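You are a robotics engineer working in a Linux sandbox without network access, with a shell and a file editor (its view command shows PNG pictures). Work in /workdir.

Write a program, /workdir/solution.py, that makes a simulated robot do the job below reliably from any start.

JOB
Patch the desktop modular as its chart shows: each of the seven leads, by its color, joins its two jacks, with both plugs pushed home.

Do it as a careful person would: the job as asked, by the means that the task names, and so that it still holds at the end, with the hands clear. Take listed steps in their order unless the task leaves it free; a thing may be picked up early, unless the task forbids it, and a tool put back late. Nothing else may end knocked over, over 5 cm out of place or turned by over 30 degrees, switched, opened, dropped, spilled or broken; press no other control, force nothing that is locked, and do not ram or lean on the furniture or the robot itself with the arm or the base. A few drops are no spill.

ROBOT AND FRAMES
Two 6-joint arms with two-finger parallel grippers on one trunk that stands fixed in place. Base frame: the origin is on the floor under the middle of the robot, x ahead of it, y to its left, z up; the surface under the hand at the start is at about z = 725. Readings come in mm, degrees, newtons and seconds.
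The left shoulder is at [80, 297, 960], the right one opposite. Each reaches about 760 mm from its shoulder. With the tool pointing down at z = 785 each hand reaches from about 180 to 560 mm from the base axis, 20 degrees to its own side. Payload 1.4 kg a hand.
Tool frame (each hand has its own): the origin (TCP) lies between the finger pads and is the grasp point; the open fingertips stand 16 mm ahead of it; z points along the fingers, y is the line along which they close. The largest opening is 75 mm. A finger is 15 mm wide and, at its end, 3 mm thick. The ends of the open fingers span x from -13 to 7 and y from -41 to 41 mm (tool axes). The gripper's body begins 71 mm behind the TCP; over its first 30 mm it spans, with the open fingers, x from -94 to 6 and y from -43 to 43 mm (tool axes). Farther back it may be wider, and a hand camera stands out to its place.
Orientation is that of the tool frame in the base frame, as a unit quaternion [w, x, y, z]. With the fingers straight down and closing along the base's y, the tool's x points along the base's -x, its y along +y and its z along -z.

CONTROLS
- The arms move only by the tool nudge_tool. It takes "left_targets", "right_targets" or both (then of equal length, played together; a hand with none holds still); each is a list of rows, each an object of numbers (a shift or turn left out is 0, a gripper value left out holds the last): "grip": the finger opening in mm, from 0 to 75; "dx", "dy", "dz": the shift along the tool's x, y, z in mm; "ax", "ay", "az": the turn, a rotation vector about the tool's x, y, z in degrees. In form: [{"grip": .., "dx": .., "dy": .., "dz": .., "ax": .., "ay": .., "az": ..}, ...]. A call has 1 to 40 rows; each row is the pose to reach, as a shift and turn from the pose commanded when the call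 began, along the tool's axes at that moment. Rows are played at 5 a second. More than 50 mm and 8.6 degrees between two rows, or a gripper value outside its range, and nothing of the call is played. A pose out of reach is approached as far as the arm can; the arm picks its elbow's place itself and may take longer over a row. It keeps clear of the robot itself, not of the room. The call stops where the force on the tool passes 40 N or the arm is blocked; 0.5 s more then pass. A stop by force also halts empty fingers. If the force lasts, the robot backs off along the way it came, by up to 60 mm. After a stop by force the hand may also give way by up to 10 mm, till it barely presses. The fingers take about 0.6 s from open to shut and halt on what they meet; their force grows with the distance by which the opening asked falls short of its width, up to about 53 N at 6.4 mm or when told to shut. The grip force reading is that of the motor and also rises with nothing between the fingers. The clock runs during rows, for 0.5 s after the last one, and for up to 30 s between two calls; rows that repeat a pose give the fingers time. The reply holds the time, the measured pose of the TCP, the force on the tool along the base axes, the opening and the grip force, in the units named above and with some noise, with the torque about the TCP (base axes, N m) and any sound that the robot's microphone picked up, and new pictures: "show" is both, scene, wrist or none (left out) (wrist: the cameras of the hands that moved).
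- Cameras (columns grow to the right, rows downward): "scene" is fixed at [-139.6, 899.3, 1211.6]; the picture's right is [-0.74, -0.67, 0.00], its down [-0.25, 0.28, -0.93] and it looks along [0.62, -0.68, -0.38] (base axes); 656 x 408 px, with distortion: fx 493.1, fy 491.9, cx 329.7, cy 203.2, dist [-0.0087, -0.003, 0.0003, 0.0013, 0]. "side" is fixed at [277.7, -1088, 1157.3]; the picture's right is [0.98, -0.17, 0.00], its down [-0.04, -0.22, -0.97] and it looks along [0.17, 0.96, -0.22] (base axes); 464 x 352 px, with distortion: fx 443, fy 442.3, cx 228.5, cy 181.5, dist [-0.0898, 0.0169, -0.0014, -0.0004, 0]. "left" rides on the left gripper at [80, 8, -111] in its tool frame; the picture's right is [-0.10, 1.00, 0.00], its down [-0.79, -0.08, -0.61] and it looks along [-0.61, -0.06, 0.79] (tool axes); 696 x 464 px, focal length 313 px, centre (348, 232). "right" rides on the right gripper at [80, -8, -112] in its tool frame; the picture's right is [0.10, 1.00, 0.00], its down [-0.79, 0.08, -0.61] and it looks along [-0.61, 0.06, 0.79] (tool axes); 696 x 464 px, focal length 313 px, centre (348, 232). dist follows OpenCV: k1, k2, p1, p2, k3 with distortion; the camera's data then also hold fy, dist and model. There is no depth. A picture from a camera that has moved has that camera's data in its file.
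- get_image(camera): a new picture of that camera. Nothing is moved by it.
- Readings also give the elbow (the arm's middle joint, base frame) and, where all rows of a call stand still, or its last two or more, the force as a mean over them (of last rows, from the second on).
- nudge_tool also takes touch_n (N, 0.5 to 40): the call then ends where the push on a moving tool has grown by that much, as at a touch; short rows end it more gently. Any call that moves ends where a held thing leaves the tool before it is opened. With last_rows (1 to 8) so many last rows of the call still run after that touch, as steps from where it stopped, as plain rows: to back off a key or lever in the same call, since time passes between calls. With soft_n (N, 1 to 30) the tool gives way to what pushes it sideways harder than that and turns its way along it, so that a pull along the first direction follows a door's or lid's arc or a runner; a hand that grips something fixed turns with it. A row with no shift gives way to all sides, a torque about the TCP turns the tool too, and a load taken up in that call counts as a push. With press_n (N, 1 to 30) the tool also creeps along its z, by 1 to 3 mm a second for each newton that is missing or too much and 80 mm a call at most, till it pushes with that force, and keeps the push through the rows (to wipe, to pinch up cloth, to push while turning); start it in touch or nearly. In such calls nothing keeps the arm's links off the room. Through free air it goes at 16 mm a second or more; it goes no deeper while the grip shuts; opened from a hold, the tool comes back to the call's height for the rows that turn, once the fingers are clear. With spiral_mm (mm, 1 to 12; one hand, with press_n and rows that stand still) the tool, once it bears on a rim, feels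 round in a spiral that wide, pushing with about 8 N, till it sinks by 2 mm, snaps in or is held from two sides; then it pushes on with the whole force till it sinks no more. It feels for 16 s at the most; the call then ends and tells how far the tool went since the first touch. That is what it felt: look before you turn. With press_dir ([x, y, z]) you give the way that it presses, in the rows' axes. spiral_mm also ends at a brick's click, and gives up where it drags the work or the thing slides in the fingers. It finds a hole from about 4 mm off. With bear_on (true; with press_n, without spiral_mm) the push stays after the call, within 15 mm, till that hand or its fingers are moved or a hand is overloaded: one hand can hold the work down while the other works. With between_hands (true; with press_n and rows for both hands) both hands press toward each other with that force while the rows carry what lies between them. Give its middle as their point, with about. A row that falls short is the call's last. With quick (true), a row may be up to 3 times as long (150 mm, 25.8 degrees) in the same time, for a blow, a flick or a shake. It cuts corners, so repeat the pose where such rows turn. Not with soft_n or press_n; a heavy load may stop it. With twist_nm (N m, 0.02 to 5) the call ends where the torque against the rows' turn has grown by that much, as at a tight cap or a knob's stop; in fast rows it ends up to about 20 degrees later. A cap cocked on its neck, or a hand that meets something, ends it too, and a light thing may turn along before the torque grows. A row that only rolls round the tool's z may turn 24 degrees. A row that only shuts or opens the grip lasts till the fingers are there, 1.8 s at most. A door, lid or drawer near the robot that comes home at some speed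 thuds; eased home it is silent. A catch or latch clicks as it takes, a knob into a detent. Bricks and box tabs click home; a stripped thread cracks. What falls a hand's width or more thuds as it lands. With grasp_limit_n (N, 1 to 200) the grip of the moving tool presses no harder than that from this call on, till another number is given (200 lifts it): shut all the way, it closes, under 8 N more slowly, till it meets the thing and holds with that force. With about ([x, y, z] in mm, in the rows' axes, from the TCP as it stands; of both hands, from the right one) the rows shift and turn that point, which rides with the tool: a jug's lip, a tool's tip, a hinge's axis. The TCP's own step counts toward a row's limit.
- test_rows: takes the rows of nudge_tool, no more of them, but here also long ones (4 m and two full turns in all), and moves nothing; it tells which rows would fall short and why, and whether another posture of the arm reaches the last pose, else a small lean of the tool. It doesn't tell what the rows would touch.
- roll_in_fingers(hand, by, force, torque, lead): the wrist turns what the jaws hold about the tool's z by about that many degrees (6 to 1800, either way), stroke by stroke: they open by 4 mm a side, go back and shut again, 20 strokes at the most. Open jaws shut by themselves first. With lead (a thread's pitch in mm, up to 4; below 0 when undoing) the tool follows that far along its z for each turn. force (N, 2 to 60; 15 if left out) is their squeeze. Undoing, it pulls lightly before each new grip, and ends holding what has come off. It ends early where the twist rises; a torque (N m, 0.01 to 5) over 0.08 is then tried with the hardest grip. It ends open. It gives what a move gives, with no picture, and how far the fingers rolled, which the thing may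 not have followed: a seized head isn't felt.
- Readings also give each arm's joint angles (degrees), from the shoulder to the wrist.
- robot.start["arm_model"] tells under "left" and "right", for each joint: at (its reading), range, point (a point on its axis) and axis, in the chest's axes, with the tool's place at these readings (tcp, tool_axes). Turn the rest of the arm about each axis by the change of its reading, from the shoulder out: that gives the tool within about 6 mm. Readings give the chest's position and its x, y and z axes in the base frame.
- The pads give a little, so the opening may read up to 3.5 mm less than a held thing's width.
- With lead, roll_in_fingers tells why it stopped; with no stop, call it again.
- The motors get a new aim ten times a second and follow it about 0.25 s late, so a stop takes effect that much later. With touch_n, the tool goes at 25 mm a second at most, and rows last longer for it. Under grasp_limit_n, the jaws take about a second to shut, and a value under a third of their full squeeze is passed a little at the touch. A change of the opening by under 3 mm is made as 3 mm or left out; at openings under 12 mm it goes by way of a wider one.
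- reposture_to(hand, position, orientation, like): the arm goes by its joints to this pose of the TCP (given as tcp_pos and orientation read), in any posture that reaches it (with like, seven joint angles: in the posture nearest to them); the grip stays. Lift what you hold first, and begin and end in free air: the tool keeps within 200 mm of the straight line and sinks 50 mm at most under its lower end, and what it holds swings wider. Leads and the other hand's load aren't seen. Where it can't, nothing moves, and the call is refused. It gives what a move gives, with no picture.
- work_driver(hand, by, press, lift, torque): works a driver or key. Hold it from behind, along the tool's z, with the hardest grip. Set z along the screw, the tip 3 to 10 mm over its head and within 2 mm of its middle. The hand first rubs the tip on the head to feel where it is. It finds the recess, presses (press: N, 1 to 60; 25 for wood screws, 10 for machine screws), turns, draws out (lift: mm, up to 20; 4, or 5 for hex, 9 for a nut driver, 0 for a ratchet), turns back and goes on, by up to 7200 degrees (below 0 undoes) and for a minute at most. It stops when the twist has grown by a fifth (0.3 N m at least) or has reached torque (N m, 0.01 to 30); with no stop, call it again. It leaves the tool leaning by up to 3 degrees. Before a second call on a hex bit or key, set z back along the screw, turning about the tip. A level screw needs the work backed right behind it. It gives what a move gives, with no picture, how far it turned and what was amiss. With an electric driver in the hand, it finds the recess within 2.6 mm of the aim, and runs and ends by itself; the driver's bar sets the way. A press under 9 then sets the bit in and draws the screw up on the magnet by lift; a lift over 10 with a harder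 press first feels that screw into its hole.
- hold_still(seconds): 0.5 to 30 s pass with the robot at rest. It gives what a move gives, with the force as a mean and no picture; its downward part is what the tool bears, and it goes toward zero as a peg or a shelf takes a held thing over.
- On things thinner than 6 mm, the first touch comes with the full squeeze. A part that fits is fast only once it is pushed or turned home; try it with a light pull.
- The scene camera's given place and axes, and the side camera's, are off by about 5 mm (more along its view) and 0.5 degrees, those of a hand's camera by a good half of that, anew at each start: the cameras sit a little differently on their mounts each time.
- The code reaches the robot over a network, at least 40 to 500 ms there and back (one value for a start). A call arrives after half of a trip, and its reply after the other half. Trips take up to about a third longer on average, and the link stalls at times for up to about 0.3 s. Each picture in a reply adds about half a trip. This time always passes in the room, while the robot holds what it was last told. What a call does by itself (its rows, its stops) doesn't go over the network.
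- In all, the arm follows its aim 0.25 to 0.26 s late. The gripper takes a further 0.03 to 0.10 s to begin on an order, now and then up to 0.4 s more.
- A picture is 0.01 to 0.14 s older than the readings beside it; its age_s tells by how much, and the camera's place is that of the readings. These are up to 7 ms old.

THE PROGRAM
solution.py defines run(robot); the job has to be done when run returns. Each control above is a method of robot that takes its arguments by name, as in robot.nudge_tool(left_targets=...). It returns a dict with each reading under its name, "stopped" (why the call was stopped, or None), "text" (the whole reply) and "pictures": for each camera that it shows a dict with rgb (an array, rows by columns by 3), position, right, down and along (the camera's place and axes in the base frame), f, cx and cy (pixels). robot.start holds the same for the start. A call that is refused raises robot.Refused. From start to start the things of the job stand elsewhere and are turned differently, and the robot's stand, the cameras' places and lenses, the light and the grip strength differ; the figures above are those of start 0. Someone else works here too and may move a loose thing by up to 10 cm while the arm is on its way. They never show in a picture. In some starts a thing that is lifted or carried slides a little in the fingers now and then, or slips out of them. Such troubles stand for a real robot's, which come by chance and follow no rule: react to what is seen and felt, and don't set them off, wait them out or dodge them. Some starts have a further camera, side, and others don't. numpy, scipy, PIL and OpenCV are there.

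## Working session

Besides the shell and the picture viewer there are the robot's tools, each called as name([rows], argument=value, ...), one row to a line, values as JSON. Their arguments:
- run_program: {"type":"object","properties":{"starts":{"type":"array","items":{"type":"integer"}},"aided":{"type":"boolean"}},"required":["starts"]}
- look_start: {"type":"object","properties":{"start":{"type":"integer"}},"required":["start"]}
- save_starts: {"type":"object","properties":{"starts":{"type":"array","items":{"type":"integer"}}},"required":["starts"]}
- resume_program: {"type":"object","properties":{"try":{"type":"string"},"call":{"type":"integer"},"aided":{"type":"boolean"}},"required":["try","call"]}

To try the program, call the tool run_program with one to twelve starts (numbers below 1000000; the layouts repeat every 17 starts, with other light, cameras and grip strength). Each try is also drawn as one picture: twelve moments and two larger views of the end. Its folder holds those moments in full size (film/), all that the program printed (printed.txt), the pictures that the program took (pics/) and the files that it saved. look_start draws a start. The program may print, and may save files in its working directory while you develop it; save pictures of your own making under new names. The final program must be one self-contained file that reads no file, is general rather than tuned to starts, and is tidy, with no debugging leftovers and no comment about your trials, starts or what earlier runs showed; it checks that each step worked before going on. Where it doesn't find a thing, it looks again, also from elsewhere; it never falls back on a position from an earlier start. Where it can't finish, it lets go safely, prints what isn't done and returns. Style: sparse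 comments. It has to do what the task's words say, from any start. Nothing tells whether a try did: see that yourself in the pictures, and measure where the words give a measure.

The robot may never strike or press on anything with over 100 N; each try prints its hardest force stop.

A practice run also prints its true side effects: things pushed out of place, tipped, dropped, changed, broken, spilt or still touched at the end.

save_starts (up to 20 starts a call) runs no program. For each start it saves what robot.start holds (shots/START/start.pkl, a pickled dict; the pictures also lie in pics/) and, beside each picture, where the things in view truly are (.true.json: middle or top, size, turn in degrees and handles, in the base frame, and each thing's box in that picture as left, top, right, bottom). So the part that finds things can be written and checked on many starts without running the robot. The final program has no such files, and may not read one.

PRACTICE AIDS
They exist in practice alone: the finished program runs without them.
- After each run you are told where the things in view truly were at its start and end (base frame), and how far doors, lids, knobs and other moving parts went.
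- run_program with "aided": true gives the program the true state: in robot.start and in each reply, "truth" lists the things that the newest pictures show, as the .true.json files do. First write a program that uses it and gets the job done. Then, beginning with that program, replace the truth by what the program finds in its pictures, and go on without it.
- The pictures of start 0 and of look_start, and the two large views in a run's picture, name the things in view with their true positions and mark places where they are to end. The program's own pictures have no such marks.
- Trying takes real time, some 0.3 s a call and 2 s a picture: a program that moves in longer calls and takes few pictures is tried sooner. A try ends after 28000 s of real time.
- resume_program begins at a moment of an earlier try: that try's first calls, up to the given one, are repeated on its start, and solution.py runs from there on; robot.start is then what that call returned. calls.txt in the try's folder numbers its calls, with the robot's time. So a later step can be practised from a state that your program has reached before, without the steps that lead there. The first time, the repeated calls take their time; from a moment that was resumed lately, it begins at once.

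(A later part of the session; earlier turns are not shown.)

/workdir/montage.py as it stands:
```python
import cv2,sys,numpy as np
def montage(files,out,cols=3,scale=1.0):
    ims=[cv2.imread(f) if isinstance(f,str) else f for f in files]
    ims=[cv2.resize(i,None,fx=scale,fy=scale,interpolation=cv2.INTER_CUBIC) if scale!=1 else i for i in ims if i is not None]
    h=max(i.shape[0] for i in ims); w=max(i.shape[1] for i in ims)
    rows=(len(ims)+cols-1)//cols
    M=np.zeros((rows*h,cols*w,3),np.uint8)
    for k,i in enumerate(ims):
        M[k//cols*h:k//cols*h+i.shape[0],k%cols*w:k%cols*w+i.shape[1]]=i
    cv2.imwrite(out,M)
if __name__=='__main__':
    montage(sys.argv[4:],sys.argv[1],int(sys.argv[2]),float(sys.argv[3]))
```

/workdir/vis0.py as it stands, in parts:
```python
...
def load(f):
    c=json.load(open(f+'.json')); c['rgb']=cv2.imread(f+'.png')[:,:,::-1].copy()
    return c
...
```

View /workdir/v/a.png

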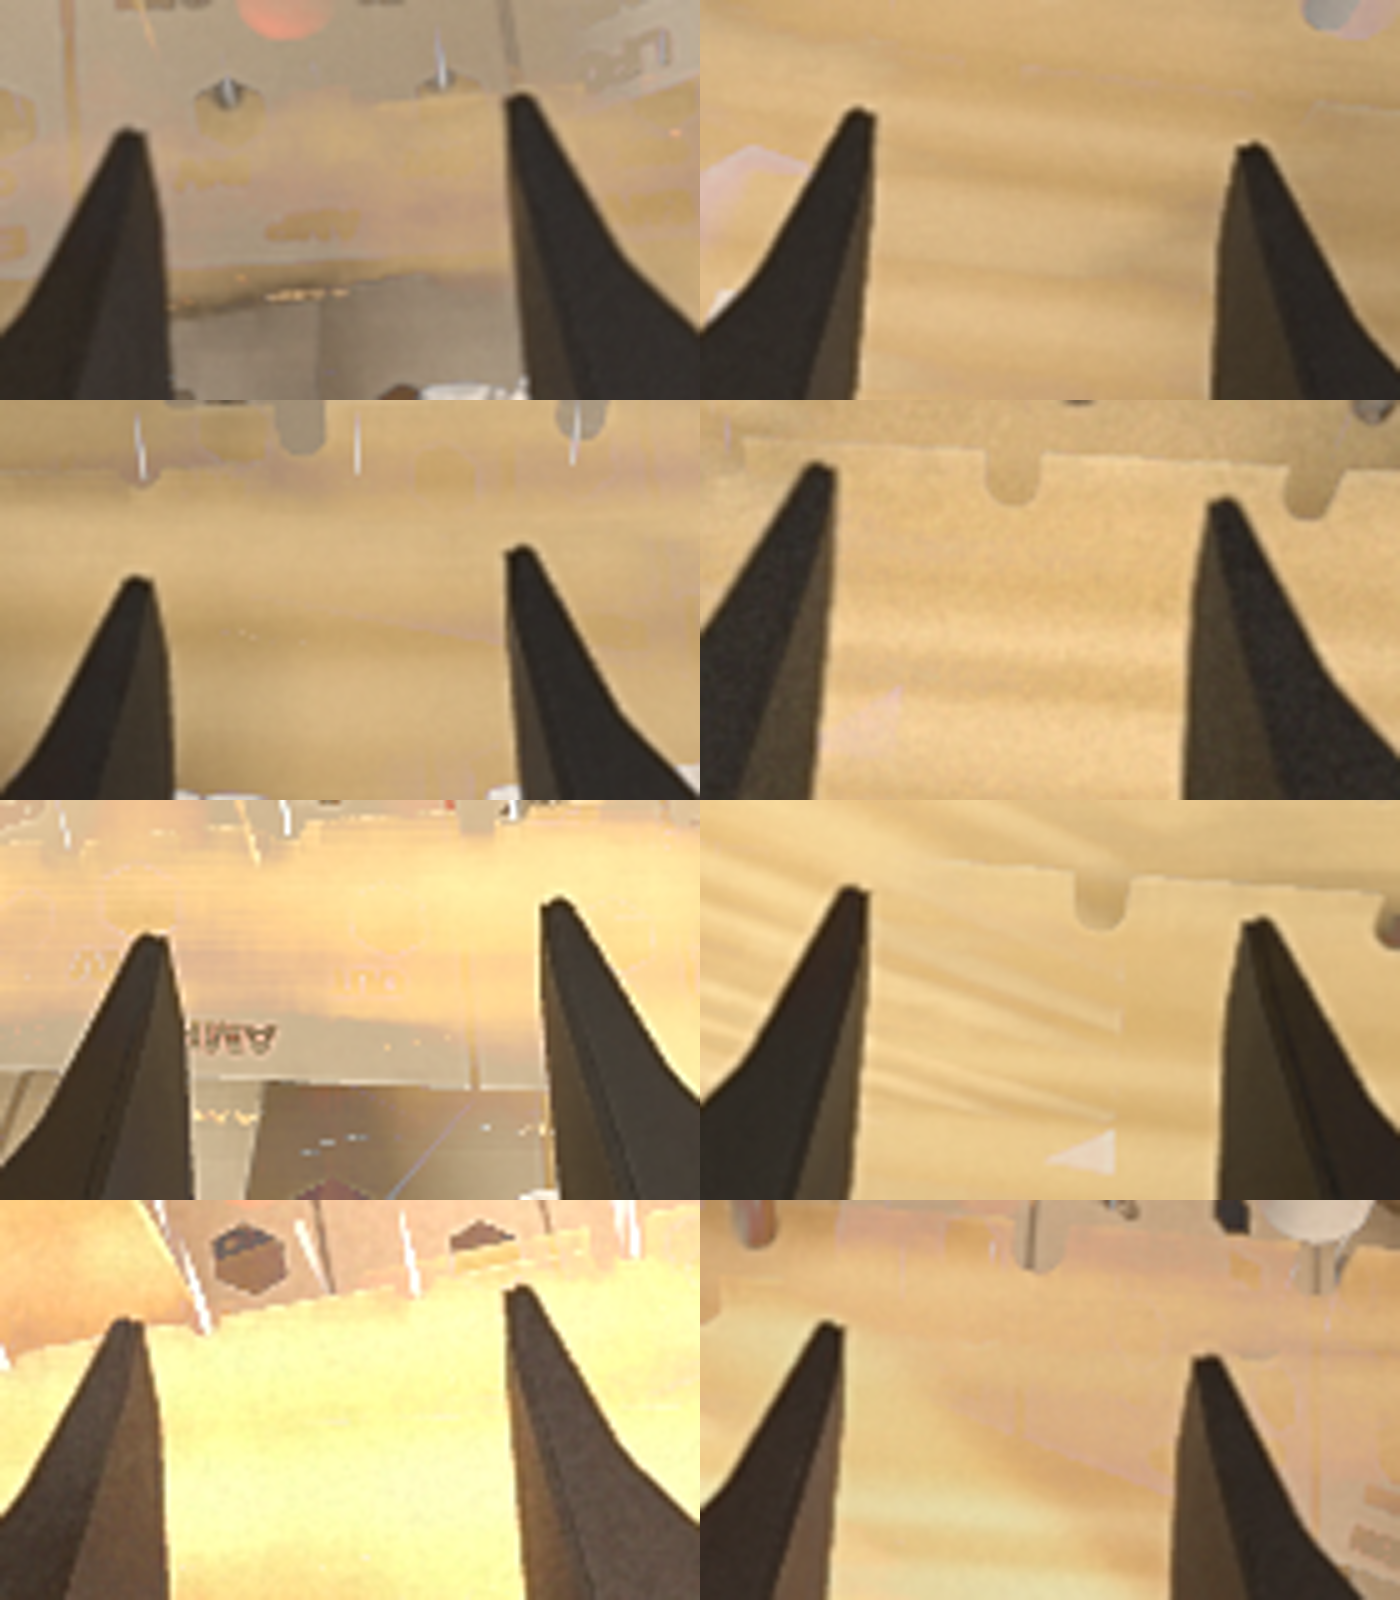

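```bash
cd /workdir && ls && cat src/00_base.py src/05_kin.py src/10_panel.py lib.py explib.py
```

```text
cal.pkl
e1.py
e2.py
e3.py
explib.py
kin.py
lib.py
montage.py
pics
runs
shots
solution.py
src
start0
t1.py
t2.py
t3.py
t4.py
v
vis0.py
"""Patch a desktop modular synthesizer as its chart shows.

The hand cameras guide everything: the jack panel is the reference that corrects the arms'
readings, the chart gives the connections, and each plug is found by its colour and outline.
Units are mm, radians and N unless a name says otherwise.
"""
import cv2
import numpy as np
from scipy import ndimage
from scipy.optimize import least_squares
from scipy.spatial.transform import Rotation

X, Y, Z = np.eye(3)
DEG = np.pi / 180
TABLE_Z = 725.0
MAT_Z = 737.0


def unit(v):
    return v / np.linalg.norm(v, axis=-1, keepdims=True)


def turn(rotvec):
    return cv2.Rodrigues(np.asarray(rotvec, float))[0]


def rotvec(matrix):
    return Rotation.from_matrix(matrix).as_rotvec()


def wrap(angle):
    return (angle + np.pi) % (2 * np.pi) - np.pi


def heading(yaw):
    return np.array([np.cos(yaw), np.sin(yaw), 0.0])


class Pose:
    """A rigid transform."""

    def __init__(self, R=np.eye(3), t=(0, 0, 0)):
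        self.R, self.t = np.array(R, float), np.array(t, float)

    def __matmul__(self, other):
        return Pose(self.R @ other.R, self(other.t))

    def __call__(self, points):
        return np.asarray(points, float) @ self.R.T + self.t

    def inv(self):
        return Pose(self.R.T, -self.R.T @ self.t)

    def shifted(self, offset):
        return Pose(self.R, self.t + offset)

    def error_to(self, other):
        return np.r_[other.t - self.t, rotvec(other.R @ self.R.T)]

    def moved(self, twist):
        return Pose(turn(twist[3:]) @ self.R, self.t + twist[:3])


class View:
    """A hand camera's picture with the best known pose of that camera."""

    def __init__(self, picture):
        self.rgb = np.ascontiguousarray(picture["rgb"], np.float32)
        self.gray = self.rgb.mean(axis=2)
        self.f = float(picture["f"])
        self.centre = np.array([picture["cx"], picture["cy"]], float) - 0.5
        axes = np.array([picture[k] for k in ("right", "down", "along")], float).T
        self.read = Pose(Rotation.from_matrix(axes).as_matrix(), picture["position"])
        self.pose = self.read

    def project(self, points, pose=None):
        pose = pose or self.pose
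        local = (np.asarray(points) - pose.t) @ pose.R
        return self.f * local[..., :2] / np.maximum(local[..., 2:], 1.0) + self.centre

    def rays(self, pixels, pose=None):
        flat = (np.asarray(pixels, float) - self.centre) / self.f
        return unit(np.concatenate([flat, np.ones_like(flat[..., :1])], -1)) @ (pose or self.pose).R.T

    def on_level(self, pixels, z):
        rays = self.rays(pixels)
        return self.pose.t + rays * (z - self.pose.t[2]) / np.minimum(rays[..., 2:], -1e-3)

    def sees(self, pixels, margin=2):
        size = np.array(self.gray.shape[::-1])
        return np.all((pixels >= margin) & (pixels <= size - 1 - margin), axis=-1)


def sample(image, pixels, border=cv2.BORDER_REPLICATE):
    grid = np.clip(np.asarray(pixels, np.float32), -1e4, 1e4)
    if grid.ndim == 2:
        return cv2.remap(image, grid[None], None, cv2.INTER_LINEAR, borderMode=border)[0]
    return cv2.remap(image, grid, None, cv2.INTER_LINEAR, borderMode=border)


def fit_camera(view, guess, points, pixels, prior=(30.0, 5 * DEG), scale=0.5):
    """The camera pose near guess that puts the points on their pixels, and each point's miss."""
    weights = np.repeat([0.3 / prior[0], 0.3 / prior[1]], 3)
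    pose = guess
    for step in range(12):
        local = (points - pose.t) @ pose.R
        miss = pixels - view.project(points, pose)
        trust = 1 / np.sqrt(1 + (miss ** 2).sum(1) / (scale + 30 * 0.4 ** step) ** 2)
        lens = np.zeros((len(points), 2, 3))
        lens[:, 0, 0] = lens[:, 1, 1] = view.f / local[:, 2]
        lens[:, :, 2] = -view.f * local[:, :2] / local[:, 2:] ** 2
        shift = -lens @ pose.R.T
        spin = np.cross((points - pose.t)[:, None], shift)
        rows = (np.concatenate([shift, spin], 2) * trust[:, None, None]).reshape(-1, 6)
        wanted = np.r_[(miss * trust[:, None]).ravel(), weights * pose.error_to(guess)]
        pose = pose.moved(np.linalg.lstsq(np.vstack([rows, np.diag(weights)]), wanted, rcond=None)[0])
    return pose, np.linalg.norm(pixels - view.project(points, pose), axis=1)


class Chain:
    """Kinematics of one arm."""

    JOINTS = [0, 1, 3, 4, 5, 6]

    def __init__(self, model, chest):
        self.zero = np.array(model["at"])[self.JOINTS] * DEG
        self.limits = np.array(model["range"])[self.JOINTS] * DEG
        self.points = chest(np.array(model["point"])[self.JOINTS])
        self.axes = unit(np.array(model["axis"])[self.JOINTS]) @ chest.R.T
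        self.tool = chest @ Pose(Rotation.from_matrix(np.array(model["tool_axes"]).T).as_matrix(), model["tcp"])

    def forward(self, q):
        """The tool's pose and its Jacobian."""
        link, points, axes = Pose(), [], []
        for point, axis, angle in zip(self.points, self.axes, q - self.zero):
            points.append(link(point))
            axes.append(link.R @ axis)
            R = turn(axis * angle)
            link = link @ Pose(R, point - R @ point)
        tool = link @ self.tool
        return tool, np.hstack([np.cross(axes, tool.t - points), axes]).T

    def inverse(self, goal, q):
        """Joint angles nearest to the goal, and the miss that remains."""
        weight = np.repeat([1.0, 200.0], 3)
        for _ in range(40):
            tool, jacobian = self.forward(q)
            miss, jacobian = tool.error_to(goal) * weight, jacobian * weight[:, None]
            if np.linalg.norm(miss) < 0.005:
                break
            step = np.linalg.solve(jacobian.T @ jacobian + 25 * np.eye(6), jacobian.T @ miss)
            q = np.clip(q + step * min(1, 0.3 / np.abs(step).max()), *self.limits.T)
        return q, np.linalg.norm(miss)


# Panel frame: x into the case, y to the left, z up. Jacks 0-8 are the upper row from the left, 9-17 the lower.
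PITCH = 48.0
JACKS = np.array([[0, (4 - column) * PITCH + 9 * row, 21 * row] for row in (1, -1) for column in range(9)])
PANEL_Z = 778.0
FACE_HALF = np.array([216.0, 56.0])


def dark_spots(view):
    """Centres and diameters of compact dark spots on a lighter ground."""
    gray = cv2.GaussianBlur(view.gray, (0, 0), 0.7)
    ratio = gray / (cv2.morphologyEx(gray, cv2.MORPH_CLOSE, np.ones((31, 31), np.uint8)) + 1)
    labels, _ = ndimage.label(ndimage.binary_fill_holes(ratio < 0.6))
    spots = []
    for index, box in enumerate(ndimage.find_objects(labels), 1):
        box = tuple(slice(max(s.start - 2, 0), s.stop + 2) for s in box)
        blob = labels[box] == index
        if not 25 <= blob.sum() <= 1200:
            continue
        axes = np.linalg.eigvalsh(np.cov(np.nonzero(blob), bias=True))
        if axes[0] < 0.2 * axes[1] or blob.sum() < 0.95 * 4 * np.pi * np.sqrt(axes.prod()):
            continue
        weight = np.clip((0.85 - ratio[box]) / 0.5, 0, 1) * ndimage.binary_dilation(blob)
        weight[ndimage.binary_erosion(blob)] = 1
        row, column = ndimage.center_of_mass(weight)
        spots.append((column + box[1].start, row + box[0].start, 2 * np.sqrt(blob.sum() / np.pi)))
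    return np.array(spots).reshape(-1, 3)


def find_jack_grid(view):
    """Camera pose in the panel's frame from the pattern of empty jacks, and the jacks that were seen."""
    spots = dark_spots(view)
    rays = view.rays(spots[:, :2])
    ahead = rays[:, 0] > 0.3
    spots, flat = spots[ahead], rays[ahead] / rays[ahead, :1]
    best = (None, np.zeros(len(JACKS), bool))
    for a in range(len(spots)):
        for b in range(len(spots)):
            step = flat[a] - flat[b]
            spacing = np.linalg.norm(spots[a, :2] - spots[b, :2]) / spots[[a, b], 2].mean()
            if abs(step[2]) >= 0.35 * step[1] or not 2.4 < spacing < 5:
                continue
            for first in (11, 12, 13, 14):
                guess = Pose(view.pose.R, JACKS[first] - flat[a] * PITCH / step[1])
                pose, points, pixels = guess, JACKS[first:first + 2], spots[[a, b], :2]
                for reach in (60, 110, 170, 500, 500):
                    pose, _ = fit_camera(view, guess, points, pixels, (100.0, 6 * DEG))
                    gaps = np.linalg.norm(view.project(JACKS, pose)[:, None] - spots[:, :2], axis=2)
                    near = np.linalg.norm(JACKS - JACKS[first] + Y * PITCH / 2, axis=1) < reach
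                    seen = near & (gaps.min(1) < (5 if reach < 500 else 2.5))
                    points, pixels = JACKS[seen], spots[gaps.argmin(1)[seen], :2]
                    if seen.sum() < 3:
                        break
                else:
                    if seen.sum() > best[1].sum():
                        best = (fit_camera(view, guess, points, pixels, (100.0, 6 * DEG), 0.3)[0], seen)
                    if seen.sum() >= 17:
                        return best
                if seen.sum() < 3:
                    break
    return best


class PanelPrint:
    """The panel's jacks and lettering as first seen, for finding the panel again behind plugs and cords."""

    SCALE = 1.5
    HALF = np.array([17, 11])

    def __init__(self, view, pose):
        self.patches = []
        face = self.flatten(view, pose, 0)
        centres = [jack[1:] + [0, rise] for jack in JACKS for rise in (0, 16)]
        centres += [np.array([y, 48.0]) for y in np.arange(-4, 4.5, 0.5) * PITCH]
        for centre in centres:
            at = np.round((centre + FACE_HALF + 8) * self.SCALE).astype(int)
            patch = self.window(face, at, 0)
            if patch.std() > 0.05 and np.percentile(patch, 70) > 0.85:
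                self.patches.append((at, patch.copy()))

    def flatten(self, view, pose, margin):
        half = FACE_HALF + 8 + margin / self.SCALE
        ys, zs = (np.arange(2 * h * self.SCALE + 1) / self.SCALE - h for h in half)
        grid = np.stack(np.broadcast_arrays(0.0, ys[None], zs[:, None]), -1)
        face = cv2.GaussianBlur(sample(view.gray, view.project(grid, pose), cv2.BORDER_CONSTANT), (0, 0), 0.9)
        return (face + 8) / (cv2.morphologyEx(face, cv2.MORPH_CLOSE, np.ones((29, 29), np.uint8)) + 8)

    def window(self, face, at, margin):
        low, high = at - self.HALF, at + self.HALF + 1 + 2 * margin
        return face[low[1]:high[1], low[0]:high[0]]

    def scores(self, view, pose, margin):
        face = self.flatten(view, pose, margin)
        face += np.random.default_rng(0).normal(0, 0.01, face.shape).astype(np.float32)
        return [cv2.matchTemplate(self.window(face, at, margin), patch, cv2.TM_CCOEFF_NORMED)
                for at, patch in self.patches]

    def matches(self, view, pose, scores, least):
        points, found = [], []
        for (at, _), score in zip(self.patches, scores):
            row, column = np.unravel_index(score.argmax(), score.shape)
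            if score[row, column] < least or not 0 < min(row, column) <= max(row, column) < len(score) - 1:
                continue
            fine = [(a - c) / (2 * (a - 2 * b + c) - 1e-6)
                    for a, b, c in (score[row, column - 1:column + 2], score[row - 1:row + 2, column])]
            points.append(np.r_[0, at / self.SCALE - FACE_HALF - 8])
            found.append(points[-1] + np.r_[0, (np.array([column, row]) + fine - len(score) // 2) / self.SCALE])
        return np.array(points).reshape(-1, 3), view.project(np.array(found).reshape(-1, 3), pose)

    def locate(self, view, guess, search=25.0):
        """Camera pose in the panel's frame with the matched points and pixels, or None."""
        margin, slack = int(search * self.SCALE), 10
        scores = self.scores(view, guess, margin)
        spread = np.ones((slack + 1, slack + 1), np.uint8)
        votes = sum(cv2.dilate(np.maximum(s - 0.65, 0) ** 2, spread) for s in scores)
        row, column = np.unravel_index(cv2.GaussianBlur(votes, (0, 0), 3).argmax(), votes.shape)
        guess = guess.shifted(-np.array([0, column - margin, row - margin]) / self.SCALE)
        pose = guess
        for margin, least, tolerance in ((slack + 4, 0.72, 1.5), (5, 0.78, 0.6), (3, 0.8, 0.3)):
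            points, pixels = self.matches(view, pose, self.scores(view, pose, margin), least)
            if len(points) < 5:
                return None
            pose, miss = fit_camera(view, guess, points, pixels, (20.0, 2 * DEG), tolerance)
        good = miss < 0.8
        return (pose, points[good], pixels[good]) if good.sum() >= 6 else None


import glob,pickle,time,sys,json
for f in sorted(glob.glob('/workdir/src/*.py')): exec(compile(open(f).read(),f,'exec'))
np.set_printoptions(precision=2,suppress=True,linewidth=200)
from montage import montage
import numpy as np, pickle, time
from scipy.spatial.transform import Rotation as Rot
np.set_printoptions(precision=2,suppress=True,linewidth=200)
def qR(q): return Rot.from_quat([q[1],q[2],q[3],q[0]]).as_matrix()
def toolR(yaw,tilt,roll=0):
    return Rot.from_euler('ZYX',[yaw,-tilt,roll],degrees=True).as_matrix()@np.diag([-1.,1,-1])
LOG=[]
class Arm:
    def __init__(s,robot,side):
        s.r=robot; s.side=side; s.upd(robot.start); s.cp=s.p.copy(); s.cR=s.R.copy(); s.grip=75
    def upd(s,o):
        s.o=o; s.p=np.array(o[s.side+'_tcp_pos'],float); s.R=qR(o[s.side+'_orientation']); s.F=np.array(o[s.side+'_contact_force'])
    def rows(s,poses,grip=None):
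        out=[]
        for p,R in poses:
            d=s.cR.T@(p-s.cp); a=Rot.from_matrix(s.cR.T@R).as_rotvec(degrees=True)
            r=dict(dx=d[0],dy=d[1],dz=d[2],ax=a[0],ay=a[1],az=a[2])
            if grip is not None: r['grip']=grip
            out.append({k:float(v) for k,v in r.items()})
        return out
    def go(s,p,R=None,grip=None,step=30,hold=0,tag='',**kw):
        p=np.array(p,float); R=s.cR if R is None else R
        rv=Rot.from_matrix(s.cR.T@R).as_rotvec()
        n=int(max(1,np.ceil(np.linalg.norm(p-s.cp)/step),np.ceil(np.degrees(np.linalg.norm(rv))/6)))
        poses=[(s.cp+(p-s.cp)*k/n,s.cR@Rot.from_rotvec(rv*k/n).as_matrix()) for k in range(1,n+1)]+[(p,R)]*hold
        return s.play(poses,grip,tag,**kw)
    def play(s,poses,grip=None,tag='',**kw):
        o=s.r.nudge_tool(**{s.side+'_targets':s.rows(poses,grip)},**kw)
        s.cp,s.cR=poses[-1][0].copy(),poses[-1][1].copy(); s.upd(o)
        s.pr(tag); return o
    def pr(s,tag):
        o=s.o
        print(tag,s.side[0],'t',o['clock'],'cmd',s.cp,'err',s.p-s.cp,'rot',Rot.from_matrix(s.R@s.cR.T).as_rotvec(degrees=True),'F',s.F,'w',o[s.side+'_gripper_width'],o['stopped'] or '')
        LOG.append(dict(tag=tag,side=s.side,cp=s.cp.copy(),cR=s.cR.copy(),o=o))
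def dump(): pickle.dump(LOG,open('log.pkl','wb'))
```

```bash
cd /workdir && cat t3.py && cat e1.py e2.py e3.py | head -300; cat montage.py
```

```text
from lib import *
D=pickle.load(open('cal.pkl','rb'))
def qR(q): return Rotation.from_quat([q[1],q[2],q[3],q[0]]).as_matrix()
for s,rec in D.items():
    st=pickle.load(open(f'shots/{s}/start.pkl','rb'))
    C={a:Chain(st['arm_model'][a],Pose(np.array(st['chest axes']).T,st['chest position'])) for a in('left','right')}
    O=[]
    for side,tag,qj,tp,qo,Rr,tr,Rt,tt,P,U in rec:
        if len(P)<12: continue
        T=Pose(qR(qo),tp); q,_=C[side].inverse(T,np.array(qj)[Chain.JOINTS]*DEG)
        O.append((side,tag,q,T.inv()@Pose(Rr,tr),Pose(Rt,tt)))
    def parts(x,side):
        k=3 if side=='left' else 15
        return x[k:k+6]*DEG, np.r_[x[k+6:k+9],x[k+9:k+12]*DEG]
    def per(x):
        W=Pose(turn(Z*x[2]*DEG),[x[0],x[1],PANEL_Z+x[27]]); out=[]
        for side,tag,q,M,cam in O:
            dq,m=parts(x,side)
            tool=W@cam@M.moved(m).inv(); T,J=C[side].forward(q+dq)
            e=T.error_to(tool); out.append((np.linalg.solve(J,e)/DEG,e))
        return out
    def res(x): return np.r_[np.concatenate([r[0]/.3 for r in per(x)]),x[3:9]/2,x[9:12]/3,x[12:15]/.3,x[15:21]/2,x[21:24]/3,x[24:27]/.3,x[27]/3]
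    x=least_squares(res,np.r_[530,170,np.zeros(26)]).x
    print(s,'panel',x[:3],x[27].round(1),'L',x[3:9],'R',x[15:21],'rms',np.sqrt(np.mean([r[0]**2 for r in per(x)],0)),np.sqrt(np.mean([r[1][:3]**2 for r in per(x)],0)))
    if s in(0,16):
        print(x[9:15],x[21:27],O[0][3].t)
        for o,r in zip(O,per(x)): print('   ',o[0][0],o[1].ljust(6),(o[2]/DEG).round(0),r[0],r[1][:3].round(1))
def run(robot):
    t0=time.time()
    import os; print(os.getcwd(),os.listdir('.'))
    L=Arm(robot,'left'); Rr=Arm(robot,'right')
    Rr.go([330,-250,950],toolR(0,20),show='wrist')
    o=L.go([400,200,950],toolR(0,30),show='wrist'); print(o['text'])
    L.go([480,200,1000],toolR(0,55),show='wrist')
    L.go([430,200,870],toolR(0,30),show='wrist')
    for y in (330,200,60):
        L.go([480,y,810],toolR(0,30),show='both',grip=75 if y!=200 else 14)
    L.go([480,200,810],toolR(0,30),grip=14)
    for ax in range(3):
        for sg in (1,-1,-1,1):
            for k in range(3):
                d=np.zeros(3); d[ax]=sg*1.5
                L.go(L.cp+d,tag='step%d'%ax,show='wrist' if k==2 else 'none')
    L.go([430,330,880],toolR(0,30),grip=40)
    L.go([445,324,800],toolR(0,30),show='both')
    L.go([445,545,800],toolR(0,30),show='both')
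    Rr.go([455,-176,800],toolR(0,30),grip=40,show='both')
    Rr.go([455,-100,850],toolR(0,30))
    Rr.go([480,20,810],toolR(0,30),show='wrist')
    Rr.go([480,200,810],toolR(0,30),show='both')
    print(time.time()-t0)
    dump()
def run(robot):
    t0=time.time()
    T=robot.start['truth']
    print(type(T), T.keys() if isinstance(T,dict) else T[0])
    T=T['things'] if isinstance(T,dict) else T
    pl={}
    for t in T:
        if 'plug' in t['name']: pl.setdefault(t['name'].split()[0],[]).append(t['centre'])
    o=np.array(min(pl['orange'],key=lambda c:c[1])); 
    X,Y=o[0]+115,o[1]-146
    y=np.array(max(pl['yellow'],key=lambda c:c[1])) if 'yellow' in pl else o-[0,500,0]
    L=Arm(robot,'left'); Rr=Arm(robot,'right')
    Rr.go([300,-350,980],toolR(0,10),grip=75)
    def look(A,p,yaw,tilt,g,tag):
        A.go(p,toolR(yaw,tilt),grip=g,hold=3,show='wrist',tag=tag)
    look(L,[330,180,960],0,40,75,'survey')
    look(L,[360,Y,900],0,40,0,'survey')
    look(L,[X-20,Y,1000],0,65,0,'chart')
    look(L,[X-160,Y+170,900],-25,35,34,'cal')
    look(L,[X-160,Y-150,900],20,35,34,'cal')
    look(L,[X-85,Y-170,805],0,30,14,'near')
    look(L,[X-85,Y,770],0,30,14,'near')
    look(L,[X-85,Y+190,810],0,30,14,'near')
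    look(L,o+[-20,110,120],0,0,34,'top')
    look(L,o+[-10,0,55],0,30,34,'hover')
    look(L,o+[-10,222,55],0,30,34,'hover')
    look(L,[300,450,980],0,10,75,'park')
    look(Rr,[360,Y-200,900],20,40,0,'survey')
    look(Rr,[X-160,-200,900],35,35,34,'cal')
    look(Rr,[X-120,Y-170,820],0,30,14,'near')
    look(Rr,y+[-20,60,120],0,0,34,'top')
    look(Rr,y+[-10,0,55],0,30,34,'hover')
    look(Rr,y+[-10,74,55],0,30,34,'hover')
    look(Rr,[330,-120,930],80,52,75,'side')
    L.go([350,150,900],toolR(0,0),grip=14)
    Rr.go(Rr.cp,show='wrist',tag='side')
    print(time.time()-t0)
    dump()
import pickle
def qR(q): return Rotation.from_quat([q[1],q[2],q[3],q[0]]).as_matrix()
def toolR(yaw,tilt,roll=0): return Rotation.from_euler('ZYX',[yaw,-tilt,roll],degrees=True).as_matrix()@np.diag([-1.,1,-1])
def run(robot):
    st=robot.start
    C=Chain(st['arm_model']['left'],Pose(np.array(st['chest axes']).T,st['chest position']))
    LOG=[]
    def rq(o):
        return C.inverse(Pose(qR(o['left_orientation']),o['left_tcp_pos']),np.array(o['left_joint angles'])[Chain.JOINTS]*DEG)[0]
    robot.reposture_to(hand='right',position=[300,-330,980],orientation=[0,0,1,0])
    for pos in ([480,200,880],[400,480,830]):
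        G=Pose(toolR(0,30),pos); x=Rotation.from_matrix(G.R).as_quat()
        o=robot.reposture_to(hand='left',position=pos,orientation=[x[3],x[0],x[1],x[2]])
        c0=C.inverse(G,rq(o))[0]; cmd=[G]
        LOG.append(('rep',c0,rq(o),o['clock'],o['left_contact_force'],o['left_moment']))
        def play(cs,tag,**kw):
            rows=[]
            for c in cs:
                T=C.forward(c)[0]; d=cmd[0].inv()@T
                rows.append(dict(zip(('dx','dy','dz','ax','ay','az'),map(float,np.r_[d.t,rotvec(d.R)/DEG]))))
            o=robot.nudge_tool(left_targets=rows,**kw); cmd[0]=T
            LOG.append((tag,cs[-1],rq(o),o['clock'],o['left_contact_force'],o['left_moment']))
        for k in range(3): play([c0]*3,'hold')
        sc=np.array([.4,1,1,1,1,1])
        for a in list(np.arange(.3,2.5,.3))+list(np.arange(2.1,-2.5,-.3))+list(np.arange(-2.1,.1,.3)):
            play([c0+a*sc*DEG],'ramp')
        rng=np.random.default_rng(1)
        w=np.array([.35,1.1,1.0,1.1,1.0,1.0])*np.array([1,1,1,-1,1,1])*DEG
        for rep,hi,lo,n in((1,2.0,.4,12),(2,1.5,.4,8),(2,1.2,.3,6),(1,1.4,.4,8)):
            for k in range(4):
                c=c0+rng.normal(size=6)*.4*DEG
                play([c+w*a*(-1)**i for i,a in enumerate(np.linspace(hi,lo,n)) for _ in range(rep)]+[c],'dith%d_%.1f'%(rep,hi))
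    pickle.dump(LOG,open('log.pkl','wb'))
import cv2,sys,numpy as np
def montage(files,out,cols=3,scale=1.0):
    ims=[cv2.imread(f) if isinstance(f,str) else f for f in files]
    ims=[cv2.resize(i,None,fx=scale,fy=scale,interpolation=cv2.INTER_CUBIC) if scale!=1 else i for i in ims if i is not None]
    h=max(i.shape[0] for i in ims); w=max(i.shape[1] for i in ims)
    rows=(len(ims)+cols-1)//cols
    M=np.zeros((rows*h,cols*w,3),np.uint8)
    for k,i in enumerate(ims):
        M[k//cols*h:k//cols*h+i.shape[0],k%cols*w:k%cols*w+i.shape[1]]=i
    cv2.imwrite(out,M)
if __name__=='__main__':
    montage(sys.argv[4:],sys.argv[1],int(sys.argv[2]),float(sys.argv[3]))
```

View /workdir/start0/pics/000_scene.png

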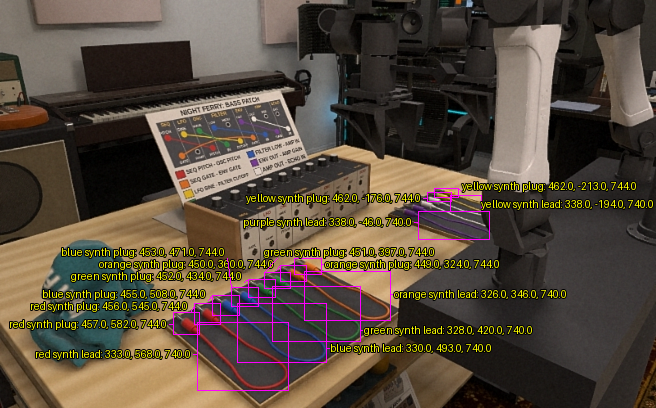

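```bash
cd /workdir && ls runs/003_start0 runs/003_start0/pics | head -80; python3 - <<'E'
import pickle,cv2,numpy as np
from montage import montage
L=pickle.load(open('runs/003_start0/log.pkl','rb'))
ims=[L[i]['o']['pictures'][L[i]['side']]['rgb'][...,::-1].copy() for i in (2,3,9,10,7,16)]
montage(ims,'v/a.png',2,1.0)
import json
print(json.load(open('shots/0/pics/000_scene.true.json')) if False else '')
E
ls shots/0 shots/0/pics; cat shots/0/pics/*left.true.json | head -c 2500
```

```text
runs/003_start0:
calls.txt
film
film.png
log.pkl
pics
printed.txt
solution.py

runs/003_start0/pics:
000_left.json
000_left.png
000_right.json
000_right.png
000_scene.json
000_scene.png
000_side.json
000_side.png
002_left.json
002_left.png
004_left.json
004_left.png
005_left.json
005_left.png
006_left.json
006_left.png
008_left.json
008_left.png
009_left.json
009_left.png
011_left.json
011_left.png
012_left.json
012_left.png
014_left.json
014_left.png
015_left.json
015_left.png
016_left.json
016_left.png
018_left.json
018_left.png
019_right.json
019_right.png
021_right.json
021_right.png
022_right.json
022_right.png
024_right.json
024_right.png
025_right.json
025_right.png
026_right.json
026_right.png
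028_right.json
028_right.png
031_right.json
031_right.png

shots/0:
pics
start.pkl

shots/0/pics:
000_left.json
000_left.png
000_left.true.json
000_right.json
000_right.png
000_right.true.json
000_scene.json
000_scene.png
000_scene.true.json
000_side.json
000_side.png
000_side.true.json
{"time_s": 0.0, "things": [{"name": "red synth lead", "centre": [333.0, 568.0, 740.0], "corners": [[423.0, 546.0, 744.0], [424.0, 583.0, 744.0], [267.0, 592.0, 739.0], [258.0, 552.0, 739.0]], "top_z": 744.0, "box": [589, 0, 693, 149]}, {"name": "red synth plug", "centre": [457.0, 582.0, 744.0], "size": [14.0, 14.0, 70.0], "yaw": -92.0, "tilt": 90, "foot_top_z": [737.0, 751.0], "box": [600, 144, 626, 195]}, {"name": "red synth plug", "centre": [456.0, 545.0, 744.0], "size": [14.0, 14.0, 70.0], "yaw": -92.0, "tilt": 90, "foot_top_z": [737.0, 751.0], "box": [572, 148, 595, 198]}, {"name": "orange synth lead", "centre": [326.0, 346.0, 740.0], "corners": [[416.0, 325.0, 744.0], [417.0, 361.0, 744.0], [253.0, 365.0, 739.0], [251.0, 329.0, 739.0]], "top_z": 744.0, "box": [400, 1, 457, 170]}, {"name": "orange synth plug", "centre": [450.0, 360.0, 744.0], "size": [14.0, 14.0, 70.0], "yaw": -92.0, "tilt": 90, "foot_top_z": [737.0, 751.0], "box": [434, 166, 445, 196]}, {"name": "orange synth plug", "centre": [449.0, 324.0, 744.0], "size": [14.0, 14.0, 70.0], "yaw": -92.0, "tilt": 90, "foot_top_z": [737.0, 751.0], "box": [406, 169, 417, 216]}, {"name": "yellow synth lead", "centre": [338.0, -194.0, 740.0], "corners": [[429.0, -213.0, 744.0], [429.0, -176.0, 744.0], [268.0, -173.0, 739.0], [260.0, -209.0, 739.0]], "top_z": 744.0, "box": [0, 145, 62, 233]}, {"name": "yellow synth plug", "centre": [462.0, -176.0, 744.0], "size": [14.0, 14.0, 70.0], "yaw": -90.0, "tilt": 90, "foot_top_z": [737.0, 751.0],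 "box": [58, 228, 93, 265]}, {"name": "yellow synth plug", "centre": [462.0, -213.0, 744.0], "size": [14.0, 14.0, 70.0], "yaw": -90.0, "tilt": 90, "foot_top_z": [737.0, 751.0], "box": [34, 231, 71, 268]}, {"name": "green synth lead", "centre": [328.0, 420.0, 740.0], "corners": [[418.0, 398.0, 744.0], [419.0, 435.0, 744.0], [254.0, 440.0, 739.0], [256.0, 399.0, 739.0]], "top_z": 744.0, "box": [468, 0, 533, 164]}, {"name": "green synth plug", "centre": [452.0, 434.0, 744.0], "size": [14.0, 14.0, 70.0], "yaw": -92.0, "tilt": 90, "foot_top_z": [737.0, 751.0], "box": [489, 159, 504, 207]}, {"name": "green synth plug", "centre": [451.0, 397.0, 744.0], "size": [14.0, 14.0, 70.0], "yaw": -92.0, "tilt": 90, "foot_top_z": [737.0, 751.0], "box": [461, 163, 475, 210]}, {"name": "blue synth lead", "centre": [330.0, 493.0, 740.0], "corners": [[255.0, 477.0, 739.0], [420.0, 472.0, 744.0], [422.0, 509.0, 744.0], [257.0, 508.0, 739.0]], "top_z": 744.0, "box": [528, 0, 609, 156]}, {"name": 
```

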